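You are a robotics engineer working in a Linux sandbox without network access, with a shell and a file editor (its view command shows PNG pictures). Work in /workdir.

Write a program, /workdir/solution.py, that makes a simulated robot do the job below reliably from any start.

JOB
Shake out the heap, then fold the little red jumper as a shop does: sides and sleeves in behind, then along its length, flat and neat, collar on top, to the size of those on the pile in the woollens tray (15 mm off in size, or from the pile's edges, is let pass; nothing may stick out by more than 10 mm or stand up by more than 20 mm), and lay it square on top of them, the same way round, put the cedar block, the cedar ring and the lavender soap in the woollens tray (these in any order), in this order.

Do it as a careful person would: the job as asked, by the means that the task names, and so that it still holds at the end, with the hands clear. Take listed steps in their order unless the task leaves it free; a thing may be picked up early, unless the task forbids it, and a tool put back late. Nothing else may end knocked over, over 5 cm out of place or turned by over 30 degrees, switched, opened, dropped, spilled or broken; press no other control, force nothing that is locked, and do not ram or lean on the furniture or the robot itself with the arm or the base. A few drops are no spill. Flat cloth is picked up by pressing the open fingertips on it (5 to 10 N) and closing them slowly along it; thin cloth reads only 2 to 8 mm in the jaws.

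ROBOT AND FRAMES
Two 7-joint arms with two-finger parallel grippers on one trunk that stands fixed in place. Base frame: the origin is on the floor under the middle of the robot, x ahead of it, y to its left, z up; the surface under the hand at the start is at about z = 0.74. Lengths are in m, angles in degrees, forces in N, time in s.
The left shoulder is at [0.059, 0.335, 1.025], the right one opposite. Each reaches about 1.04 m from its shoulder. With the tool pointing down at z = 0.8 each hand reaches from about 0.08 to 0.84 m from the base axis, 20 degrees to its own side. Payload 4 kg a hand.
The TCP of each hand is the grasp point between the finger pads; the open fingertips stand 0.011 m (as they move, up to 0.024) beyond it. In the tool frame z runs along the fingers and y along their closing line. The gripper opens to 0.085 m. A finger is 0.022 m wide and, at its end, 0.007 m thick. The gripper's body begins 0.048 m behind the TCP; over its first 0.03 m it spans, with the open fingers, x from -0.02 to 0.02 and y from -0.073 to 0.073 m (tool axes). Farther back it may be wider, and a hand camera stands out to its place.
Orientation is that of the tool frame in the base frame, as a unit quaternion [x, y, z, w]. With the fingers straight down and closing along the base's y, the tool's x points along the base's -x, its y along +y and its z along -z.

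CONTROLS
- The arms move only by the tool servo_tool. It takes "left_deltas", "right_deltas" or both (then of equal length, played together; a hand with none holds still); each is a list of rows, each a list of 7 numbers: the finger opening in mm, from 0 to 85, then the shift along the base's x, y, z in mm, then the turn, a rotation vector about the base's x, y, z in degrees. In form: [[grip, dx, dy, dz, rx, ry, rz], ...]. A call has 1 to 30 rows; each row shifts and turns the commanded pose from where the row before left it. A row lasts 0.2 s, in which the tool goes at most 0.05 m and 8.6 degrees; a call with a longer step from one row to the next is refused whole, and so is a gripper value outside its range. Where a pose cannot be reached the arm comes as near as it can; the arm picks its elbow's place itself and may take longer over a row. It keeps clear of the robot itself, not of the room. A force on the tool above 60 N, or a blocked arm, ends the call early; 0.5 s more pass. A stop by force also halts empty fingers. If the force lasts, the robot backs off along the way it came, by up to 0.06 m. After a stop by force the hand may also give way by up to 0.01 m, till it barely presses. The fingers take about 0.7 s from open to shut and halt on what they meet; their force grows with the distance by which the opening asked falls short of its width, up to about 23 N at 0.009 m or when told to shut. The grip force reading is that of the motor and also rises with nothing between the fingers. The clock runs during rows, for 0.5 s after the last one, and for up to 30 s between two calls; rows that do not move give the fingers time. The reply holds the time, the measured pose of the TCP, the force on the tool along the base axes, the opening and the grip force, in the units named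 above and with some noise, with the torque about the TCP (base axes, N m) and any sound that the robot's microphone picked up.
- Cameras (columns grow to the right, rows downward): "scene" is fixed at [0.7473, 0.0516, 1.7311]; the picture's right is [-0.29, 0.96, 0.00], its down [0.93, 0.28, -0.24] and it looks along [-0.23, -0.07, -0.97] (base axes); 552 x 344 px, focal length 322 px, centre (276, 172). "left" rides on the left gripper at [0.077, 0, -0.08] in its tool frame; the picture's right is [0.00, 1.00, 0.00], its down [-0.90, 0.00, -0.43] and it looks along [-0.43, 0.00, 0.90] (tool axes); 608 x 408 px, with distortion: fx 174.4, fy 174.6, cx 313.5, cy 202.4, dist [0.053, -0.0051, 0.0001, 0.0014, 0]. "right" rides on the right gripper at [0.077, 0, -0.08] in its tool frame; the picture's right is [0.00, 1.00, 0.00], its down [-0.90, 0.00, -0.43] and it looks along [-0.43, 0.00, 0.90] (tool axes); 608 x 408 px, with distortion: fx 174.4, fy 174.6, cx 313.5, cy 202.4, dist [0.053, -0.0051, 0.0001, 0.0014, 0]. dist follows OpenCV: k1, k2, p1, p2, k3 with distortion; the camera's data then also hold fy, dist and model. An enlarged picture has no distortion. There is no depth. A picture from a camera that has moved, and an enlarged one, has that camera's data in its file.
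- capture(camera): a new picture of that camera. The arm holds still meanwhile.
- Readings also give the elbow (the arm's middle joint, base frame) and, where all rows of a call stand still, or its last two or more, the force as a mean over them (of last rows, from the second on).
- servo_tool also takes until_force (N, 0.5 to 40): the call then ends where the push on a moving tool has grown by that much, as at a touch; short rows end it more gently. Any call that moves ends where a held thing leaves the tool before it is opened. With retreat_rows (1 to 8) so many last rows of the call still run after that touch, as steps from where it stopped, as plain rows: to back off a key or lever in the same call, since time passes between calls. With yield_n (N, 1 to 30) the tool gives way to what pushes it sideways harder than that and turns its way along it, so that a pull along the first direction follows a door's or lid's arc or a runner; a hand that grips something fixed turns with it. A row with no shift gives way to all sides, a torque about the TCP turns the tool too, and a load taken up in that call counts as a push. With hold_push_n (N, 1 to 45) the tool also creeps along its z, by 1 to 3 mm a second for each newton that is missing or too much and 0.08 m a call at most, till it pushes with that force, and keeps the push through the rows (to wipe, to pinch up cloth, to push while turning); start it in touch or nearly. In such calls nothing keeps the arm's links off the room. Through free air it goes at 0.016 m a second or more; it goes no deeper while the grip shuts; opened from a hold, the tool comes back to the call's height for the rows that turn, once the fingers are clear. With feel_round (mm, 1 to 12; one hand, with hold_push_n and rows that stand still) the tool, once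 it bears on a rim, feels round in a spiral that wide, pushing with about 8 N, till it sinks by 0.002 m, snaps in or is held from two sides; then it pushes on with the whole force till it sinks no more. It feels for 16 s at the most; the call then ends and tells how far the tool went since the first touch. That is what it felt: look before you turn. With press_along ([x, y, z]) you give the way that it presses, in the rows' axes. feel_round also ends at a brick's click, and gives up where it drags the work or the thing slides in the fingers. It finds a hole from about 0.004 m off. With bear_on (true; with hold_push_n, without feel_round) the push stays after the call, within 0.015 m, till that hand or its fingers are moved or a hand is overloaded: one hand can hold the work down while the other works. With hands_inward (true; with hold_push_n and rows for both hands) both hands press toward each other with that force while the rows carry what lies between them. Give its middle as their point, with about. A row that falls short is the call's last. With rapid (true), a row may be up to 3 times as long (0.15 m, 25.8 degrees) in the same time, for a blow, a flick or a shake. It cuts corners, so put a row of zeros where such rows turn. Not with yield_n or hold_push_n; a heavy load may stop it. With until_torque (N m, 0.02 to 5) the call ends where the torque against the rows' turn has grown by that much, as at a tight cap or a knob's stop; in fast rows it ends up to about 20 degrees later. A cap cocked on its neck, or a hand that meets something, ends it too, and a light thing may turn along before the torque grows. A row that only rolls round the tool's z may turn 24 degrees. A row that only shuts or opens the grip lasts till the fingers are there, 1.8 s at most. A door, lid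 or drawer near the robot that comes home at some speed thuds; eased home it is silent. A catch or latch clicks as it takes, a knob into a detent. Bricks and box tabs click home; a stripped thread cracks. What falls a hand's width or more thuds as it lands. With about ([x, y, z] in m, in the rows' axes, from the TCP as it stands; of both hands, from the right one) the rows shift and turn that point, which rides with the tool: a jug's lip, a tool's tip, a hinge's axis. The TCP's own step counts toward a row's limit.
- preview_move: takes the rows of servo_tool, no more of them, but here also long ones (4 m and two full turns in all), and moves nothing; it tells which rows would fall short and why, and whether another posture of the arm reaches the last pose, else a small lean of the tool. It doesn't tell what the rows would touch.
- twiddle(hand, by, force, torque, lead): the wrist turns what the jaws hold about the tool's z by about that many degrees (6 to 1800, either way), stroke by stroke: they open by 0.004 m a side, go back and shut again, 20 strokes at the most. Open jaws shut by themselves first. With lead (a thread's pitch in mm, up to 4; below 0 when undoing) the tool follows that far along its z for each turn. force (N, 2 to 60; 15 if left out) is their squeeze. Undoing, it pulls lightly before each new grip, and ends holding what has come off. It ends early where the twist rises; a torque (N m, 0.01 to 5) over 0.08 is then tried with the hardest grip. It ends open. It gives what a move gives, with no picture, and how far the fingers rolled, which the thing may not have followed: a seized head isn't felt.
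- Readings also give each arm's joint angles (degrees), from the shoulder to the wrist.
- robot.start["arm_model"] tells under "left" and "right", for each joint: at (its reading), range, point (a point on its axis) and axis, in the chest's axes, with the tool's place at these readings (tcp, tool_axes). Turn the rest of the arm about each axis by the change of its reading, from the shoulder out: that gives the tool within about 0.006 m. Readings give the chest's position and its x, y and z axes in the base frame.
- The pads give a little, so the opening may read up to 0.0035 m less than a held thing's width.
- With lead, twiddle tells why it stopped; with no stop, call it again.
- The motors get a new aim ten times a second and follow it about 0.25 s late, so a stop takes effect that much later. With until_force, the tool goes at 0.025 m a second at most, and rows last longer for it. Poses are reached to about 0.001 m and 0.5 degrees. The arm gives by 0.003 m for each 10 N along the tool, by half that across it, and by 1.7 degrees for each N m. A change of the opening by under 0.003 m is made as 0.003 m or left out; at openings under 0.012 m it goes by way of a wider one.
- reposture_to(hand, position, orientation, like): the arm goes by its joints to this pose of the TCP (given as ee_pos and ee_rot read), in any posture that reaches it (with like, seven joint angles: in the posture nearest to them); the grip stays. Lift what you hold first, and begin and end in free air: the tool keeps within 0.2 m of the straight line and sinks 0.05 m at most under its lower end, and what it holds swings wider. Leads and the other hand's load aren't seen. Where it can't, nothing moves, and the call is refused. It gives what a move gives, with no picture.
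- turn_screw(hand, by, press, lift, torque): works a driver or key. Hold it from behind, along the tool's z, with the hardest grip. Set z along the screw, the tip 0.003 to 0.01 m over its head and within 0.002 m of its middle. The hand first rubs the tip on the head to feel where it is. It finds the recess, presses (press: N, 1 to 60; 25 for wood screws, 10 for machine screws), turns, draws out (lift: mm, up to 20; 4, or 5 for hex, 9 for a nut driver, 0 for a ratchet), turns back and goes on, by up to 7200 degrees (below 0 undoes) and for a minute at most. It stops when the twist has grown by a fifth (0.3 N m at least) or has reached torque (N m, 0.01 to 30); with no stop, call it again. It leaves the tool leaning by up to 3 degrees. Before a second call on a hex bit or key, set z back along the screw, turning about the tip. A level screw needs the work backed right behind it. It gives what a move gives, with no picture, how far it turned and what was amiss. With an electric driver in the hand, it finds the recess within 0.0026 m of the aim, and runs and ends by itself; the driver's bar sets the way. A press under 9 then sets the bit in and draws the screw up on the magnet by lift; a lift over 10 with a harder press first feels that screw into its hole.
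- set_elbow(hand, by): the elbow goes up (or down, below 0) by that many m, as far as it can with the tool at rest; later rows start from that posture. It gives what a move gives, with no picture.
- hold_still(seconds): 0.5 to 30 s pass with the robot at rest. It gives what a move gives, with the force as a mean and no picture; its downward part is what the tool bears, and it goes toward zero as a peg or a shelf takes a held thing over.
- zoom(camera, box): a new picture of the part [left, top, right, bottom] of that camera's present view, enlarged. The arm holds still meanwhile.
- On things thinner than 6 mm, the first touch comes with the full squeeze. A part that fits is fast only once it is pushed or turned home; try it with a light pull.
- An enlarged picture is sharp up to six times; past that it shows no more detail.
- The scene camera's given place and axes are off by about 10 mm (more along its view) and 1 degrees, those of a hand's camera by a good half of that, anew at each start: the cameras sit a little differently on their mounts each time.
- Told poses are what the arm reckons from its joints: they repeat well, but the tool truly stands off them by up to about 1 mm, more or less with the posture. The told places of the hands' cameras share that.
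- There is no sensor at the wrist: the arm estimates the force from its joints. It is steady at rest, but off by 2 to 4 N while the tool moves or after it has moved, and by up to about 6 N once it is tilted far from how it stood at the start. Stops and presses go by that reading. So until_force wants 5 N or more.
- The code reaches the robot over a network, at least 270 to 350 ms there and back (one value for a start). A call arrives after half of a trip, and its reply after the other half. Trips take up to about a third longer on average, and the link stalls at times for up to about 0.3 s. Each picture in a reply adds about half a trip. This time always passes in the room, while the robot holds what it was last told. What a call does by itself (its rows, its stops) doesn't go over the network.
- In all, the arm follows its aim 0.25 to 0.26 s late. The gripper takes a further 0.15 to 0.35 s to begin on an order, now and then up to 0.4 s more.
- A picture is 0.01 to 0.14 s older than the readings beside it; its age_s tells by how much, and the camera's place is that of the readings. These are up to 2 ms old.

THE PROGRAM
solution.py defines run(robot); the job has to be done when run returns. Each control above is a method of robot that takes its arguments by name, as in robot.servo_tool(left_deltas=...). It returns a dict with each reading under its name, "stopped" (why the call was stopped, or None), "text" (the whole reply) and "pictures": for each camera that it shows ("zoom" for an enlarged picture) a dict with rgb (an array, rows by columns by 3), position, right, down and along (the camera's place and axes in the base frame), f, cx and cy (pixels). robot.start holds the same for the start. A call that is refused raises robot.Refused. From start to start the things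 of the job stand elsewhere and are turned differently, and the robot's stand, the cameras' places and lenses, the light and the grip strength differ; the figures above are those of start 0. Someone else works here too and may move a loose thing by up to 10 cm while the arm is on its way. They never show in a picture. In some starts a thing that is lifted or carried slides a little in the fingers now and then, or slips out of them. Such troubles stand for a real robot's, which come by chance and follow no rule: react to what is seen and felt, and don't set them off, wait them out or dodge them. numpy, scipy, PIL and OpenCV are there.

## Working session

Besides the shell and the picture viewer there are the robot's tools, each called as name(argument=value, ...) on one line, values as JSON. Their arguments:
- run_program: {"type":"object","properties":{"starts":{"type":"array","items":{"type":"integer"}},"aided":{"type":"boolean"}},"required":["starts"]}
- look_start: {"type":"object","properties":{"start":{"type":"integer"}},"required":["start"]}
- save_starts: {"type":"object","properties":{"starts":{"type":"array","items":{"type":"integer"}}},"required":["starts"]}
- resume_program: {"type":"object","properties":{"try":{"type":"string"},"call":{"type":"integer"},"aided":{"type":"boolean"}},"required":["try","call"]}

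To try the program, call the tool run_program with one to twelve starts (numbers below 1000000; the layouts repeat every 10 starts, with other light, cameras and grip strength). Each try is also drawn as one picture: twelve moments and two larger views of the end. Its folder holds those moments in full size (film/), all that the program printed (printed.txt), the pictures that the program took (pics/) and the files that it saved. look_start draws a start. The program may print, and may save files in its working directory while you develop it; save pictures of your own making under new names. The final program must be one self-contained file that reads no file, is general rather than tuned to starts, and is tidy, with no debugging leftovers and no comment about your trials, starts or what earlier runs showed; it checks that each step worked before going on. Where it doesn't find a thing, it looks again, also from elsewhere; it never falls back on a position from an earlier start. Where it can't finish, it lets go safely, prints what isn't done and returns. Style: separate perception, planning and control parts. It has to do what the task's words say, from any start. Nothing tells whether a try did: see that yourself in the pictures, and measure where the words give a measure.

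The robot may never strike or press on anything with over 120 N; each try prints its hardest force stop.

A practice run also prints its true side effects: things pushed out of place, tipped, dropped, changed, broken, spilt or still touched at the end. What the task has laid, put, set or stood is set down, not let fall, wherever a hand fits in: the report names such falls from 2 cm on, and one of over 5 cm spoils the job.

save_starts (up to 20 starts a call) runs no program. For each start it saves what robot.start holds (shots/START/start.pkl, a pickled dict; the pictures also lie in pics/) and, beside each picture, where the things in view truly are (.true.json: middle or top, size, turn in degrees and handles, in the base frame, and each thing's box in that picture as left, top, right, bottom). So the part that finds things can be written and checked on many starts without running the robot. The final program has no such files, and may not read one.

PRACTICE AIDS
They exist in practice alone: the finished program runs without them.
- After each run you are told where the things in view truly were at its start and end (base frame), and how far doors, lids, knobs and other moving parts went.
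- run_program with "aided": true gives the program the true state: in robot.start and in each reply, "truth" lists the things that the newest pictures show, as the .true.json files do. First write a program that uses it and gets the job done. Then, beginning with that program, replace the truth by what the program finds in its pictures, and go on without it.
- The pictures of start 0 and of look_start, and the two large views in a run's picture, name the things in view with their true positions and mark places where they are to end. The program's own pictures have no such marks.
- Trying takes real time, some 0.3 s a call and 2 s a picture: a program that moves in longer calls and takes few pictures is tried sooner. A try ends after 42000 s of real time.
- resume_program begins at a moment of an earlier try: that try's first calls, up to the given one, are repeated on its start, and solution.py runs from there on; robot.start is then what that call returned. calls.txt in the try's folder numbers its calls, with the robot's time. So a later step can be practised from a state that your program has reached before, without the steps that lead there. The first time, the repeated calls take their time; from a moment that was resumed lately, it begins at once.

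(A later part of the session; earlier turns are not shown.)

```bash
cd /workdir/dev; cat src/35_paths.py src/40_grasp.py src/50_control.py
```

```text
LANE = 0.46                          # the jumper is drawn out along this line across the table
HEM_AT = np.array([0.672, -0.40])    # where its hem is laid for the folding
CUFF_AT = np.array([0.363, 0.158])   # where a cuff is pinched when its sleeve lies spread


def end_pinch(hand, end, camera, lean=0.0):
    """A pinch across the end of a strand of cloth, the camera as near an azimuth as that allows."""
    out = outward(hand, end.xy)
    camera = out + np.clip(wrap(camera - out) + np.clip(wrap(end.angle - camera, 180), -40, 40), -155, 155)
    return Pinch(end.xy, pinch_tool(hand, end.xy, camera, lean), 70, end.angle + 180)


def edge_pinch(xy, out, opening=32):
    """A pinch of the right hand across an edge that faces the azimuth `out`."""
    xy = xy + (0.007 - opening / 2000) * heading(out)
    return Pinch(xy, pinch_tool("right", xy, wrap(out + 90, 180)), opening, out + 180)


def corner_pinches(corners, out, line, opening, lean, roll=0.0, floor=-0.003):
    """Both hands across an edge that faces `out`, at two places on it; the left one toward `line`."""
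    pinches = {}
    for hand, xy in zip(HANDS, sorted(corners, key=lambda xy: -xy @ heading(line))):
        xy = xy + (0.008 - opening / 2000) * heading(out)
        camera = line + 90 + 90 * SIDE[hand]
        rot = pinch_tool(hand, xy, camera + wrap(out + 90 - camera, 180), lean)
        rolled = rot * Rotation.from_euler("x", np.sign(rot.apply([0, 1, 0])[:2] @ heading(out)) * roll, degrees=True)
        pinches[hand] = Pinch(xy, rolled if reaches(hand, xy, rolled) else rot, opening, out + 180, floor)
    return pinches


def shake(at, height, times):
    """Up and down; `at` gives the hands' aims for a height."""
    top = at(height)
    return [Step(top, 0.1), *[pause(top, 1), Step(at(height - 0.1), FAST), pause(top, 1), Step(top, FAST)] * times]


def draw_path(start, height, shakes):
    """The right hand lets the jumper hang, shakes it and lays it down along the lane."""
    def hanging(h):
        return single("right", [LANE, -0.19 - height], h, tool(-90, 45))

    laid = single("right", [LANE, -0.2], 0.025, tool(-70, 15))
    return [Step(raised({"right": start}, 0.1), 0.06), *shake(hanging, height, shakes), pause(laid, 2),
            Step(laid, BRISK), *let_go(laid, 70)]


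def cuff_path(hold, start):
    """Both hands spread the sleeves, shake the body down and lay it with the hem toward the robot."""
    def spread(x, height):
        return hold.at([x, -0.155 - hold.span / 2], height, lean=12 - 25 * height, pitch=50 * height)

    laid = spread(0.55, 0.03)
    return [Step(raised(start, 0.08), 0.06), *shake(lambda h: spread(0.40, h), 0.41, 2), pause(HANDS, 1),
            Step(spread(0.27, 0.28), 0.06), Step(laid, 0.05), *let_go(laid, 50)]


def swing(hold, start, end, lines, heights):
    """Both hands carry the hanging jumper, turning it as they go."""
    count = 1 + int(abs(lines[1] - lines[0]) / 30)
    return [Step(hold.at(start + (end - start) * t, np.interp(t, [0, 1], heights), np.interp(t, [0, 1], lines),
                         twisted=0), 0.08) for t in np.arange(1, count + 1) / count]


def hem_path(hold, frame, line, low=0.40):
    """Both hands lift the hem, shake the body and draw it out flat, the collar toward the robot."""
    start, high, near = frame.world([0, 0.07]), np.array([0.40, HEM_AT[1]]), np.array([0.225, HEM_AT[1]])
    laid = hold.at(HEM_AT, 0.012)
    return [Step(hold.at(start, 0.13, line), 0.06), *swing(hold, start, high, (line, 90), (0.13, 0.53)),
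            *shake(lambda h: hold.at(high, h, pitch=15, twisted=0), 0.53, 2),
            Step(hold.at(near, 0.47, twisted=0), 0.05), pause(HANDS, 1), Step(hold.at(near, low, twisted=0), 0.04),
            Step(laid, 0.055), *let_go(laid)]


def turn_path(hold, frame, line):
    """Both hands lift the hem and lay it down crosswise, from where they can take it the other way round."""
    start, high = frame.world([0, 0.12]), np.array([0.42, -0.43])
    laid = hold.at([0.42, -0.22], 0.012, -10, twisted=0)
    return [Step(hold.at(start, 0.2, line), 0.06), Step(hold.at(high, 0.44, line, twisted=0), 0.08),
            *swing(hold, high, high, (line, -10), (0.44, 0.40)), pause(HANDS, 1),
            Step(hold.at(high - [0, 0.02], 0.24, -10, twisted=0), 0.06), Step(laid, 0.05), *let_go(laid)]


def flip_path(pinch, target, last=0.012):
    """The right hand turns a pinched edge over."""
    steps = [Step(single("right", xy, height, pinch.rot), 0.04)
             for _, xy, height in arc(pinch.xy, target, 0.4 * norm(target - pinch.xy) + 0.008, last=last, count=4)]
    return steps + let_go(steps[-1].aims, 24)


def spread_path(frame, side, start, cameras, last, rise):
    """The right hand swings a cuff round its armpit till the sleeve lies spread."""
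    armpit = ARMPIT * [side, 1]
    first, goal = frame.local(start) - armpit, CUFF_AT * [side, 1] - armpit
    angles = azimuth(first), azimuth(first) + wrap(azimuth(goal) - azimuth(first))
    steps = []
    for part in np.arange(1, 7) / 6:
        height = max(last * min(1, 3 * part), rise * np.sin(np.pi * part))
        radius = np.sqrt(max(np.interp(part, [0, 1], [norm(first), norm(goal)]) ** 2 - height ** 2, 0))
        xy = frame.world(armpit + radius * heading(np.interp(part, [0, 1], angles)))
        rot = tool(cameras[0] + part * wrap(cameras[1] - cameras[0]))
        steps.append(Step(single("right", xy, height, rot), 0.055))
    return steps


def sleeve_path(frame, side, start, height, across, rise, back):
    """The right hand carries a spread sleeve's cuff across the back, which folds the side in, and lays it hemward."""
    cameras = frame.angle + 115 * side, frame.angle + 158 * side
    far = frame.world(across * [-side, 1])
    there = [Step(single("right", xy, h, tool(cameras[0])), 0.06)
             for _, xy, h in arc(start, far, rise - (height + 0.04) / 2, height, 0.04, 8)]
    home = [Step(single("right", xy, h, tool(np.interp(part, [0, 1], cameras))), 0.04)
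            for part, xy, h in arc(far, frame.world(back * [side, 1]), 0.055, 0.04, 0.02, 4)]
    return there, home + let_go(home[-1].aims, 44)


def fold_path(hold, start, end, line):
    """Both hands turn one half of the jumper over onto the other."""
    steps = [Step(hold.at(xy, height, line, 26, twisted=np.cos(np.pi * part)), 0.04)
             for part, xy, height in arc(start, end, 0.42 * norm(end - start), last=0.022)]
    return steps + let_go(steps[-1].aims)


def pile_path(hold, start, line, pile, length, inset, twisted):
    """Both hands lift the folded jumper by its collar end and lay it out on the pile."""
    def at(v, height):
        return hold.at(pile.world([0, v]), PILE_TOP + height, pile.angle + 90, 26, twisted=twisted)

    near, far = -length / 2, length / 2 - inset
    lift = [Step(hold.at(xy, height, line, 26), 0.04) for xy, height in start]
    laid = at(far, 0.014)
    return [*lift, Step(at(near - 0.01, length + 0.03), EASY), pause(HANDS, 2)], \
           [Step(at(near - 0.005, length - 0.03), 0.03), Step(at(near + 0.1, 0.09), 0.03), Step(laid, 0.025),
            *let_go(laid, 40)]


GRASP_LEAN = 30
CARRY_HEIGHT = 0.04


@dataclass
class Grasp:
    """A grasp of a small thing: the camera's side, which the fingers lean to, and the width between them."""
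    hand: str
    xy: np.ndarray
    camera: float
    width: float

    def at(self, height, grip=None):
        """The hand with the thing's foot at that height."""
        rot = tool(self.camera, GRASP_LEAN)
        tips = self.xy + 0.004 * heading(self.camera)
        return {self.hand: Aim(tips_at(tips, height + 0.0025, rot, self.width), rot, grip)}

    def possible(self):
        return reaches(self.hand, self.xy, tool(self.camera, GRASP_LEAN))


def plan_grasp(hand, thing, others):
    """The grasp with most room for the fingers, by the thing's ends if it can; None if it is out of reach."""
    length, width, _ = 1000 * np.array(THING_SIZE[thing.name])
    out = outward(hand, thing.xy)
    sides = [(thing.angle + 90, length), (thing.angle, width)] if length > width else \
        [(out + turn, width) for turn in (0, 30, -30, 60, -60)]
    grasps = [Grasp(hand, thing.xy, out + wrap(camera - out, 180), across) for camera, across in sides]

    def room(grasp):
        fingers = Frame(grasp.xy, grasp.camera).world(np.outer([1, -1], [grasp.width / 2000 + 0.012, 0]))
        return min([0.045] + [norm(finger - other.xy) for finger in fingers for other in others])

    return max(filter(Grasp.possible, grasps), key=room, default=None)


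def plan_parking(grasp, thing, others, tray):
    """A free place beyond the tray for a thing in the right hand, turned so that the left one can take it."""
    camera = -25 if grasp.width > 33 or thing.name == "cedar ring" else 65
    spots = [np.array([tray.corners()[:, 0].max() + ahead, y]) for ahead in (0.06, 0.09, 0.12)
             for y in np.arange(-0.06, 0.17, 0.02)]
    places = [replace(grasp, xy=xy, camera=camera) for xy in spots]
    return max(filter(Grasp.possible, places), key=lambda p: min([0.09] + [norm(p.xy - o.xy) for o in others]))


def plan_berth(grasp, tray, pile, index):
    """A place for a thing in the left hand in the tray's free strip left of the pile, and the way in."""
    beside = tray.frame.local(pile.corners())[:, 0].max() + 0.006
    middle = (beside + tray.size[0] / 2 - TRAY_WALL) / 2
    berth, entry = tray.frame.world([[middle, 0.072 * index - 0.06], [middle + 0.015, tray.size[1] / 2 + 0.05]])
    return replace(grasp, xy=berth, camera=tray.frame.angle - 90), entry


# ----------------------------------------------------------------- control

class Arms:
    """Plays steps as servo rows, keeps the commanded poses and takes pictures."""

    POSTURE = {"left": [-5, 35, -50, 88, 15, 65, 10], "right": [-95, 25, -115, 100, 28, 72, -20]}
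    LIFT = 0.0
    NUDGE = 0.0

    def __init__(self, robot):
        self.robot = robot
        self.reply = robot.start
        self.settled = set()
        self.mount = {hand: np.zeros(6) for hand in HANDS}
        self.aim = {hand: Aim(*self.measured(hand), min(85.0, round(self.width(hand)))) for hand in HANDS}

    def measured(self, hand):
        return np.array(self.reply[hand + "_ee_pos"]), Rotation.from_quat(self.reply[hand + "_ee_rot"])

    def width(self, hand):
        return 1000 * self.reply[hand + "_width"]

    def holds(self, hand):
        return self.aim[hand].grip == 0 and self.width(hand) > 0.7

    def tips(self, hand):
        aim = self.aim[hand]
        return aim.pos + tip_reach(aim.grip) * aim.rot.apply(UP)

    def look(self, camera):
        return View(self.robot.capture(camera=camera)["pictures"][camera], self.mount[camera])

    def look_closer(self, camera, view, points):
        """An enlarged picture of the points; `view` is that camera's present view."""
        reply = self.robot.zoom(camera=camera, box=view.box(points))
        return View(reply["pictures"]["zoom"], self.mount[camera])

    def reposture(self, hand, aim):
        """Takes a free hand to a pose in its working posture, from which servo moves let it drift."""
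        pos, rot = self.measured(hand)
        if hand in self.settled and norm(pos - aim.pos) < 0.005 and (rot * aim.rot.inv()).magnitude() < 0.02:
            return
        try:
            self.reply = self.robot.reposture_to(hand=hand, position=aim.pos.tolist(),
                                                 orientation=aim.rot.as_quat().tolist(), like=self.POSTURE[hand])
            self.aim[hand] = Aim(*self.measured(hand), self.aim[hand].grip)
        except self.robot.Refused:
            self.go(Step({hand: aim}, BRISK))
        self.settled.add(hand)

    def move(self, *steps, touching=False, longest=13, **options):
        """Plays the steps in calls of `longest` rows at most. Returns None if all went through, else why they ended."""
        hands = [hand for hand in HANDS if any(hand in step.aims for step in steps)]
        track = [{hand: self.aim[hand] for hand in hands}]
        for step in steps:
            track += self._divide(track[-1], step)
        calls = np.array_split(np.arange(1, len(track)), -(-(len(track) - 1) // longest))
        for rows in calls:
            ended = self._play([track[row] for row in rows], touching or rows is not calls[-1], options)
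            if ended:
                return ended
        return None

    def go(self, *steps, **options):
        """Plays steps that have to go through."""
        ended = self.move(*steps, **options)
        if ended:
            raise Setback(f"a move ended early: {ended}")

    def pinch(self, pinches, *before):
        """Pinches cloth with one hand or both; returns the hands that came up empty."""
        steps = pinch_steps(pinches, self.NUDGE)
        self.go(*before, Step(raised(steps[0].aims, 0.05, max(p.opening for p in pinches.values())), 0.1), steps[0])
        lift = [pause(pinches, 1), Step(raised(steps[-1].aims, self.LIFT), rows=2)] if self.LIFT else []
        if self.move(*steps[1:], *lift, touching=True):
            self.move(pause(pinches, 1, 0), pause(pinches, 1), touching=True)
        return [hand for hand in pinches if not self.holds(hand)]

    @staticmethod
    def _stride(a, b):
        return b.pos - a.pos, (b.rot * a.rot.inv()).as_rotvec(degrees=True)

    def _divide(self, start, step):
        """The poses of a step, row by row."""
        turn_limit = 8.4 if step.speed <= EASY else 22.0
        count = step.rows
        while True:
            poses = [{} for _ in range(count)]
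            worst = 0.0
            for hand, first in start.items():
                given = {k: v for k, v in vars(step.aims.get(hand, Aim())).items() if v is not None}
                goal = replace(first, **given)
                goal.rot = within_reach(hand, goal.pos, goal.rot)
                shift, turn = self._stride(first, goal)
                if abs(yaw(hand, goal) - yaw(hand, first)) > 180 and norm(turn) > 90:
                    turn *= 1 - 360 / norm(turn)
                last = first
                for row, pose in enumerate(poses, 1):
                    part = row / count
                    pos = first.pos + part * shift
                    rot = within_reach(hand, pos, Rotation.from_rotvec(part * turn, degrees=True) * first.rot)
                    pose[hand] = Aim(pos, rot, first.grip + part * (goal.grip - first.grip))
                    moved, turned = self._stride(last, pose[hand])
                    worst = max(worst, norm(moved) / step.speed, norm(turned) / turn_limit)
                    last = pose[hand]
            if worst <= 1 or count >= 120:
                return poses
            count = min(120, max(count + 1, int(np.ceil(count * worst))))

    def _play(self, poses, touching, options):
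        rows = {}
        for hand in poses[0]:
            aims = [self.aim[hand]] + [pose[hand] for pose in poses]
            strides = [self._stride(a, b) for a, b in zip(aims, aims[1:])]
            rows[hand + "_deltas"] = [[float(np.clip(aim.grip, 0, 85)), *(1000 * shift).tolist(), *turn.tolist()]
                                      for aim, (shift, turn) in zip(aims[1:], strides)]
            if any(norm(shift) > 0.0499 or norm(turn) > 8.55 for shift, turn in strides):
                options = dict(options, rapid=True)
        try:
            self.reply = self.robot.servo_tool(**rows, **options)
            ended = self.reply["stopped"]
        except self.robot.Refused as refusal:
            self.reply, ended = self.robot.hold_still(seconds=0.5), str(refusal)
        self.settled -= set(poses[0])
        for hand, aim in poses[-1].items():
            miss, twist = map(norm, self._stride(aim, Aim(*self.measured(hand))))
            if miss > 0.014 or twist > 5:
                ended = ended or "fell short"
        for hand, aim in poses[-1].items():
            pos, rot = self.measured(hand)
            if ended:
                self.aim[hand] = Aim(pos, rot, aim.grip)
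            else:
                self.aim[hand] = aim if touching or norm(aim.pos - pos) < 0.0025 else replace(aim, pos=pos)
        return ended
```

```bash
cd /workdir/dev; cat src/60_job.py; cat e6.py devwrap.py var.py build.sh
```

```text
# --------------------------------------------------------------------- job

class Job:
    """The steps of the job, each checked by a look or by the fingers."""

    WORK = np.array([0.48, -0.40])
    HALF_WIDTH = 0.088

    def __init__(self, robot):
        self.arms = Arms(robot)
        self.tray = self.pile = None

    # --- getting ready

    def get_ready(self):
        """Brings the arms into their working posture and finds how their cameras sit."""
        arms = self.arms
        views = [(hand, View(arms.reply["pictures"][hand])) for hand in HANDS]
        for hand in ("right", "left"):
            arms.reposture(hand, Aim(np.array([0.44, 0.33 * SIDE[hand], 1.08]), tool(0)))
        for hand in HANDS:
            side = SIDE[hand]
            for pos, rot in (([0.58, 0.08 * side, 1.12], tool(0, 10)), ([0.62, 0.10 * side, 1.0], tool(-90 * side, 15)),
                             ([0.62, 0.05 * side, 0.93], tool(0, 15)), ([0.60, 0.0, 0.98], tool(90 * side, 15, 0))):
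                arms.go(Step({hand: Aim(np.array(pos), rot)}, BRISK))
                views.append((hand, arms.look(hand)))
            arms.go(Step({hand: Aim(np.array([0.42, 0.38 * side, 1.1]), tool(0))}, BRISK))
        arms.mount.update(calibrate([(hand, thing) for hand, view in views for thing in find_things(view)]))

    def measure_pile(self):
        arms = self.arms
        for x, y in ((0.37, 0.02), (0.37, -0.03), (0.40, 0.07), (0.33, 0.0)):
            arms.go(Step({"left": Aim(np.array([x, y, 1.12]), tool(0), 85)}, BRISK))
            view = arms.look("left")
            self.tray = find_tray(view)
            self.pile = self.tray and find_pile(view, self.tray)
            if self.pile:
                return
        raise Setback("the pile in the tray wasn't found")

    # --- looking and holding

    def clear(self, hand):
        """Takes a hand out of the other one's way."""
        self.arms.reposture(hand, REST if hand == "left" else lookout(self.WORK))

    def see_cloth(self, around=WORK, closer=True):
        """The jumper from above."""
        arms = self.arms
        if norm(arms.aim["left"].pos - REST.pos) > 0.01:
            arms.go(Step({"left": REST}, FAST))
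        self.clear("left")
        for xy in (around, self.WORK - [0, 0.3]):
            arms.reposture("right", lookout(xy))
            cloth = Cloth(arms.look("right"))
            if cloth.area > 0.008:
                margin = [above(xy + shift, 0) for xy in cloth.outline()[::5] for shift in (-0.025, 0.025)]
                return Cloth(arms.look_closer("right", cloth.view, margin)) if closer else cloth
        raise Setback("the jumper isn't in view")

    def take(self, pinches):
        """Pinches till every hand holds cloth, each time wider, deeper and farther in."""
        before = []
        for _ in range(3):
            empty = self.arms.pinch(pinches, *before)
            if not empty:
                return
            before = let_go({hand: self.arms.aim[hand] for hand in empty}, 40)
            pinches = {hand: replace(p, xy=p.xy + 0.007 * heading(p.inward), floor=p.floor - 0.001,
                                     opening=min(80, p.opening + 14)) for hand, p in pinches.items() if hand in empty}
        raise Setback("the fingers don't get hold of the cloth")

    def take_both(self, pinches):
        """Pinches with both hands; returns how they hold the cloth, their middle and the azimuth of their line."""
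        self.take(pinches)
        left, right = (self.arms.tips(hand)[:2] for hand in HANDS)
        line = azimuth(left - right) % 360
        twist = [wrap(camera_side(self.arms.aim[hand].rot) - line - 90 - 90 * SIDE[hand]) for hand in HANDS]
        return Hold(norm(left - right), np.array(twist)), (left + right) / 2, line

    # --- shaking out

    def grab_heap(self):
        arms = self.arms
        for height in (0.022, 0.008, -0.002):
            xy = self.see_cloth(closer=False).thickest()
            rot = pinch_tool("right", xy, -60)
            arms.go(Step(single("right", xy, 0.16, rot, 85), FAST), Step(single("right", xy, 0.085, rot), EASY))
            arms.move(Step(single("right", xy, height, rot), 0.03))
            arms.move(pause(["right"], 1, 0))
            if arms.holds("right"):
                return
            arms.go(*let_go({"right": arms.aim["right"]}, 85))
        raise Setback("the fingers don't get hold of the heap")

    def draw_out(self, height, shakes):
        """Hangs the jumper from where it is held, and then from its far end, till it lies from cuff to cuff."""
        arms = self.arms
        for _ in range(5):
            arms.move(*draw_path(arms.aim["right"], height, shakes), longest=9)
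            cloth = self.see_cloth([LANE, -0.5])
            near, far = (strand_end(cloth.points, heading(90 * side)) for side in (1, -1))
            print('strand', near, far, norm(near.xy - far.xy))
            if norm(near.xy - far.xy) > 0.61:
                return near, far
            self.take({"right": end_pinch("right", far, -90)})
            height, shakes = 0.76, 1
        raise Setback("the cuffs weren't found")

    def find_the_hem(self):
        """Spreads the jumper by its cuffs till its hem shows; returns the hem's frame and width."""
        arms = self.arms
        self.grab_heap()
        height, shakes = 0.55, 2
        for _ in range(3):
            near, far = self.draw_out(height, shakes)
            hold = self.take_both({"left": end_pinch("left", near, -90, 15), "right": end_pinch("right", far, 90)})[0]
            arms.go(*cuff_path(Hold(np.clip(hold.span + 0.02, 0.64, 0.73), 0 * hold.twist), dict(arms.aim)), longest=11)
            cloth = self.see_cloth([LANE, -0.5])
            hem = find_hem(cloth, 0)
            print('hem', hem)
            if hem:
                return hem
            self.take({"right": end_pinch("right", strand_end(cloth.points, heading(-90)), -90)})
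            height, shakes = 0.76, 2
        raise Setback("the hem doesn't show")

    def move_by_hem(self, path, hem, line, collarward):
        """Takes the hem by its corners and lays the jumper anew; returns the new look of it and its hem."""
        frame, width = hem
        corners = frame.world(np.outer([1, -1], [width / 2 - 0.016, 0]))
        hold, _, line = self.take_both(corner_pinches(corners, frame.angle + 180, line, 40, 10))
        self.arms.go(*path(replace(hold, span=HEM_WIDTH - 0.032), frame, line))
        cloth = self.see_cloth()
        hem = find_hem(cloth, collarward)
        print('hem', hem)
        if not hem:
            raise Setback("the hem doesn't show")
        return cloth, hem

    def lay_face_down(self, hem, tries=3):
        """Lays the jumper flat on its front, the collar toward the robot; returns its look and its frame."""
        line = 90
        for left in range(tries + 1, -1, -1):
            cloth, hem = self.move_by_hem(self.hem_path, hem, line, 180)
            frame, flaw = fit_body(cloth, hem[0])
            front = seam_scores(cloth.view, frame)
            sleeves = [find_cuff(cloth, frame, side)[1] for side in (1, -1)]
            print('body', frame, flaw, front, sleeves)
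            line, tries = 90, tries - 1
            if front[0] > 0.013 and left:
                hem, line, tries = self.move_by_hem(turn_path, hem, 90, -100)[1], 170, tries + 1
            elif tries <= 0 or flaw < 0.026 and min(sleeves) > 0.14:
                return cloth, frame
        raise Setback("the jumper doesn't come to lie flat")

    hem_path = staticmethod(hem_path)

    # --- the small things

    def see_things(self, hand, around, height=1.08):
        arms = self.arms
        self.clear(OTHER[hand])
        rot = tool(outward(hand, around), 15)
        arms.go(Step(single(hand, around - 0.04 * heading(outward(hand, around)), height - TABLE, rot, 85), BRISK))
        return find_things(arms.look(hand))

    def pick(self, hand, thing):
        """Picks a small thing up; returns the grasp and the others in view, or None if that didn't work."""
        arms = self.arms
        for _ in range(3):
            things = self.see_things(hand, thing.xy, 0.93)
            found = [t for t in things if t.name == thing.name]
            if not found:
                return None
            if norm(found[0].xy - thing.xy) < 0.04:
                break
            thing = found[0]
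        grasp = plan_grasp(hand, found[0], [t for t in things if t.name != thing.name])
        if not grasp:
            return None
        arms.go(Step(grasp.at(0.08, grasp.width + 20), BRISK), Step(grasp.at(0.03)))
        if not arms.move(Step(grasp.at(0), 0.01), until_force=9):
            arms.move(pause([hand], 1, grasp.width - 12))
            if self.grips(grasp) and not arms.move(Step(grasp.at(CARRY_HEIGHT), 0.015)) and self.grips(grasp):
                return grasp
        arms.go(pause([hand], 1, grasp.width + 20), Step(grasp.at(0.11)))
        return None

    def grips(self, grasp):
        return abs(self.arms.width(grasp.hand) - grasp.width) < 6

    def set_down(self, place, floor, *by_way_of):
        """Carries the held thing low to its place and sets it down; tells whether it stayed in the hand."""
        arms = self.arms
        back = replace(place, xy=place.xy - 0.015 * heading(place.camera))
        way = [replace(place, xy=xy) for xy in by_way_of] + [back]
        held = not arms.move(*[Step(p.at(CARRY_HEIGHT), 0.04) for p in way], Step(place.at(0.028), SLOW))
        if held and self.grips(place):
            arms.move(Step(place.at(floor - 0.001), 0.006), until_force=6)
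            held = self.grips(place)
            arms.go(pause([place.hand], 1, place.width + 14), Step(place.at(0.03), SLOW), Step(back.at(0.06), 0.03))
        arms.go(Step(raised({place.hand: arms.aim[place.hand]}, 0.1)))
        return held

    def park(self, thing, things):
        """The right hand moves a thing to where it is out of the way and the left one can reach it."""
        grasp = self.pick("right", thing)
        if grasp:
            self.set_down(plan_parking(grasp, thing, [t for t in things if t is not thing], self.tray), 0.0)

    def make_room(self):
        for _ in range(4):
            things = self.see_things("right", np.array([0.66, -0.08]))
            in_the_way = [thing for thing in things if thing.xy[1] < -0.17]
            if not in_the_way:
                return
            self.park(in_the_way[0], things)

    def put_things(self):
        """Puts the small things in the tray; returns the names of those that it couldn't."""
        names = list(THING_SIZE)
        left = list(names)
        for attempt in range(12):
            things = self.see_things("left", np.array([[0.66, 0.0], [0.6, -0.15], [0.68, 0.15]][attempt % 3]))
            things = [t for t in things if np.abs(self.tray.frame.local(t.xy) / self.tray.size).max() > 0.5]
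            print('things', [(t.name, t.xy, t.angle) for t in things])
            for thing in things[attempt % max(len(things), 1):][:1]:
                if not plan_grasp("left", thing, []):
                    self.park(thing, things)
                    continue
                grasp = self.pick("left", thing)
                if not grasp:
                    continue
                berth, entry = plan_berth(grasp, self.tray, self.pile, names.index(thing.name))
                if self.set_down(berth, TRAY_FLOOR, entry):
                    left = [name for name in left if name != thing.name]
            if not left:
                break
        return left
def variant(robot):
    return VAR.get(round(robot.start['pictures']['scene']['f'],1),0)%12
class Exp(Job):
    def flip(s,F,side,v,e,line,opening=32,last=0.012):
        p=edge_pinch(F.world([side*e,v]),F.angle+90*side,opening)
        print('flip',side,v,e,line)
        s.take({'right':p})
        s.arms.go(*flip_path(p,F.world([side*(2*line-e+0.012),v]),last))
    def hem_flip(s,cloth,F,side,line):
        e=cloth.side(F,side,[0.035])[0]
        if e>line+0.008: s.flip(F,side,0.035,min(e,0.14),line)
    def spread(s,cloth,F,side,hinge,last):
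        end,d=find_cuff(cloth,F,side); print('cuff',side,end,d,hinge)
        p=end_pinch('right',end,0 if hinge or side>0 else 170)
        s.take({'right':p})
        return spread_path(F,side,p.xy,(camera_side(p.rot),100 if side>0 and not hinge else F.angle+115*side),last,0.15 if hinge else 0.05)
    def carry(s,F,side,start,h,before=()):
        there,home=sleeve_path(F,side,start,h,np.array([s.across,s.v_far]),s.rise,np.array([0.0,0.085]))
        s.arms.go(*before,*there)
        s.peek(F)
        s.arms.go(*home)
    def peek(s,F):
        s.robot.zoom(camera='scene',box=s.scene.box([above(F.world(p),0) for p in((.25,-.03),(-.25,-.03),(.25,.4),(-.25,.4))]))
    def tidy(s,F,rounds):
        W=s.HALF_WIDTH
        for i in range(rounds+1):
            cloth=s.see_cloth(); F=fit_strip(cloth,F,W,0.31)
            vs=np.arange(0.015,0.33,0.01); E=np.array([cloth.side(F,side,vs) for side in (1,-1)])
            print('strip',F); print(np.round(1000*E).astype(int))
            j,n=np.unravel_index(np.argmax(ndimage.uniform_filter1d(E,3,axis=1)),E.shape)
            if E[j,n]<W+0.011 or i==rounds: return cloth,F
            s.flip(F,1-2*j,np.clip(vs[n],0.025,0.31),E[j,n],W-0.004,40,0.018)
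    def fold(s,cloth,F,k):
        W=s.HALF_WIDTH; hinge=k%2==1; hem_first=(k//2)%2==0
        s.across=(0.15,0.17,0.19)[k%3]; s.v_far=(0.16,0.13)[(k//3)%2]; s.rise=(0.225,0.25)[(k//6)%2]
        print('fold variant',hinge,hem_first,s.across,s.v_far,s.rise)
        st=s.spread(cloth,F,1,hinge,0.02); s.arms.go(*st,*let_go(st[-1].aims,60))
        cloth=s.see_cloth()
        if hem_first:
            s.hem_flip(cloth,F,-1,W); cloth=s.see_cloth()
        st=s.spread(cloth,F,-1,hinge,0.085); s.arms.go(*st); s.robot.zoom(camera='scene',box=s.scene.box([above(F.world(p),0) for p in((.42,-.03),(-.42,-.03),(.42,.4),(-.42,.4))]))
        print('   spread truth',s.robot.truth['little red jumper']['lies_open'])
        s.carry(F,-1,s.arms.tips('right')[:2],0.085); cloth=s.see_cloth()
        s.hem_flip(cloth,F,1 if hem_first else -1,W); cloth=s.see_cloth()
        end,d=find_cuff(cloth,F,1); print('cuff',end,d)
        p=end_pinch('right',end,-65); s.take({'right':p})
        s.carry(F,1,p.xy,0.0)
        if not hem_first:
            cloth=s.see_cloth(); s.hem_flip(cloth,F,1,W)
        return s.tidy(F,3)
    def finish(s,cloth,F,k):
        a=s.arms; W=s.HALF_WIDTH; V1=k%4==3; us=np.array([-1,1])*(W-0.021)
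        lo,hi=cloth.ends(F,0.18,us); top=cloth.ends(F,0.18,[-.02,0,.02])[1].mean(); print('ends',lo,hi,top)
        if V1:
            hold,mid,line=s.take_both(corner_pinches(F.world(np.c_[us,hi]),F.angle,90,44,24))
            a.go(*fold_path(hold,mid,F.world([0,0.018]),line))
        else:
            hold,mid,line=s.take_both(corner_pinches(F.world(np.c_[us,lo]),F.angle+180,90,40,24))
            a.go(*fold_path(hold,mid,F.world([0,min(top-0.017,hi.mean()-0.008)]),line))
        cloth=s.see_cloth(); v0=0.09 if V1 else 0.27
        vs=v0+np.arange(-0.07,0.071,0.02); E=np.array([cloth.side(F,side,vs) for side in (1,-1)]); print(np.round(1000*E).astype(int))
        c=np.median(E[0]-E[1])/2; us=us+c
        lo,hi=cloth.ends(F,v0,us); L=np.ptp(np.median(cloth.ends(F,v0,np.linspace(-.06,.06,9)+c),axis=1)); print('packet',lo,hi,L)
        roll=(0,10)[(k//4)%2]
        hold,mid,line=s.take_both(corner_pinches(F.world(np.c_[us,lo if V1 else hi]),F.angle+180*V1,90,(56,66,48)[k%3],24,roll,-0.002))
        way=heading(F.angle+(0 if V1 else 180))
        up,down=pile_path(hold,[(mid+0.03*way,0.07),(mid+0.09*way,0.15),(mid+0.13*way,0.26)],line,s.pile.frame,0.18,0.016,1 if V1 else -1)
        a.go(*up); G=s.pile.frame
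        s.robot.zoom(camera='scene',box=s.scene.box([above(G.world(p),z) for p in((.15,.15),(-.15,-.2),(.15,-.2),(-.15,.15)) for z in (0,.25)]))
        a.go(*down)
        a.go(Step({'right':Aim(np.array([0.44,-0.35,1.05]),tool(0))},FAST))
        s.inspect()
        if k%2==0:
            # pat
            for uv in ((0.05,0.04),(-0.05,0.04),(0,-0.05)):
                xy=G.world(uv); r=tool(G.angle)
                a.go(Step(single('left',xy,0.125,r,60),BRISK)); a.move(Step(single('left',xy,0.075,r),0.025)); a.go(Step(single('left',xy,0.13,r),EASY))
            s.inspect()
    def inspect(s):
        a=s.arms; G=s.pile.frame
        a.go(Step({'left':Aim(np.r_[G.world([0.0,-0.07]),1.1],tool(G.angle),85)},BRISK))
        v=a.look('left'); a.look_closer('left',v,[above(p,0.04) for p in s.tray.corners()])
        print('final',s.robot.truth['little red jumper'],s.robot.truth['folded jumper'])
        a.go(Step({'left':Aim(np.r_[G.world([0.13,0.0]),0.92],tool(-90,50),85)},BRISK)); v=a.look('left'); a.look_closer('left',v,[above(p,z) for p in s.pile.corners(0.015) for z in (0.02,0.11)])
def run(robot):
    job=Exp(robot); job.robot=robot; a=job.arms; k=variant(robot); print('variant',k)
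    job.scene=View(robot.start['pictures']['scene'])
    a.LIFT=(0,0.012,0)[k%3]; a.NUDGE=(0.0016,0,0.0016)[k%3]
    low=(0.40,0.36,0.44)[(k//4)%3]; job.hem_path=lambda h,f,l:hem_path(h,f,l,low); print('low',low,'lift',a.LIFT)
    job.get_ready(); job.measure_pile(); print(job.pile,job.tray,a.mount)
    job.make_room()
    try:
        cloth,F=job.lay_face_down(job.find_the_hem(),2)
        cloth,F=job.fold(cloth,F,k)
        job.finish(cloth,F,k)
    except Setback as e:
        print('SETBACK',_tb.format_exc()); a.move(*let_go(dict(a.aim),60))
    print('left over',job.put_things())

# ---- development wrapper
import time as _time, builtins as _b, traceback as _tb
_LOG=open('log.txt','w')
np.set_printoptions(precision=3, suppress=True, linewidth=200)
def print(*a,**k): _b.print(*a,file=_LOG,flush=True)
class _Proxy:
    def __init__(s,r): s._r=r; s.start=r.start; s.Refused=r.Refused; s.n=0; s.truth={}; s._t(r.start); s.t0=_time.time()
    def _t(s,o):
        T=o.get('truth')
        if T:
            for t in (T['things'] if isinstance(T,dict) else T):
                if t['name'] not in s.truth or 'folded' not in t['name'] or t['centre'][2]>0.77: s.truth[t['name']]=t
    def __getattr__(s,name):
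        def f(**kw):
            t=_time.time(); o=getattr(s._r,name)(**kw); s.n+=1; s._t(o)
            if name in('capture','zoom'):
                j=s.truth.get('little red jumper') if o.get('truth') else None
                print(f"[{s.n}] {name} {kw['camera']}", *( ['T',str(j['own_corners']).replace(' ',''),j['neck'],j['lies_open'],j['top_z']] if j and name=='capture' else []))
            elif name=='preview_move': print(f"[{s.n}] preview",o['text'])
            else:
                n=len(kw.get('left_deltas') or kw.get('right_deltas') or [])
                hs=[h for h in HANDS if h+'_deltas' in kw or kw.get('hand')==h] or HANDS
                print(f"[{s.n}] {name[:5]} n{n}{'r' if kw.get('rapid') else ''} {_time.time()-t:.0f}s t={o['time_s']}",*[f"{h[0].upper()}{np.round(o[h+'_ee_pos'],3).tolist()} w{1000*o[h+'_width']:.1f} F{o[h+'_wrist_force']} q{np.round(o[h+'_joint angles']).astype(int).tolist()}".replace(', ',',') for h in hs])
                extra=[l for l in o['text'].split('\n') if l and not l.startswith(('time_s','left_','right_','chest','right joints allow','left joints allow','truth'))]
                if extra: print('     text:',' | '.join(extra)[:300])
            return o
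        return f
_run=run
_play0=Arms._play
def _play1(s,poses,touching,options):
    e=_play0(s,poses,touching,options)
    if e=='fell short': print('     SHORT',{h:(a.pos,round(norm(s._stride(a,Aim(*s.measured(h)))[1]),1)) for h,a in poses[-1].items()})
    return e
Arms._play=_play1
def run(robot):
    p=_Proxy(robot)
    try: _run(p)
    except Exception: print(_tb.format_exc()); _b.print('EXC',_tb.format_exc().strip().split('\n')[-1])
    print('real',round(_time.time()-p.t0))

VAR={322.0: 0, 391.9: 1, 301.6: 2, 297.3: 3, 387.3: 4, 308.5: 5, 295.2: 6, 401.3: 7, 342.0: 8, 303.6: 9, 415.2: 10, 457.0: 11, 384.5: 12, 288.3: 13, 472.6: 18, 327.2: 15, 398.6: 16, 269.2: 17, 441.4: 19}
#!/bin/bash
# usage: build.sh [experiment.py]   (with the development wrapper);  build.sh final
cd /workdir/dev
if [ "$1" = final ]; then cat src/*.py > ../solution.py; else cat src/*.py var.py $1 devwrap.py > ../solution.py; fi
```

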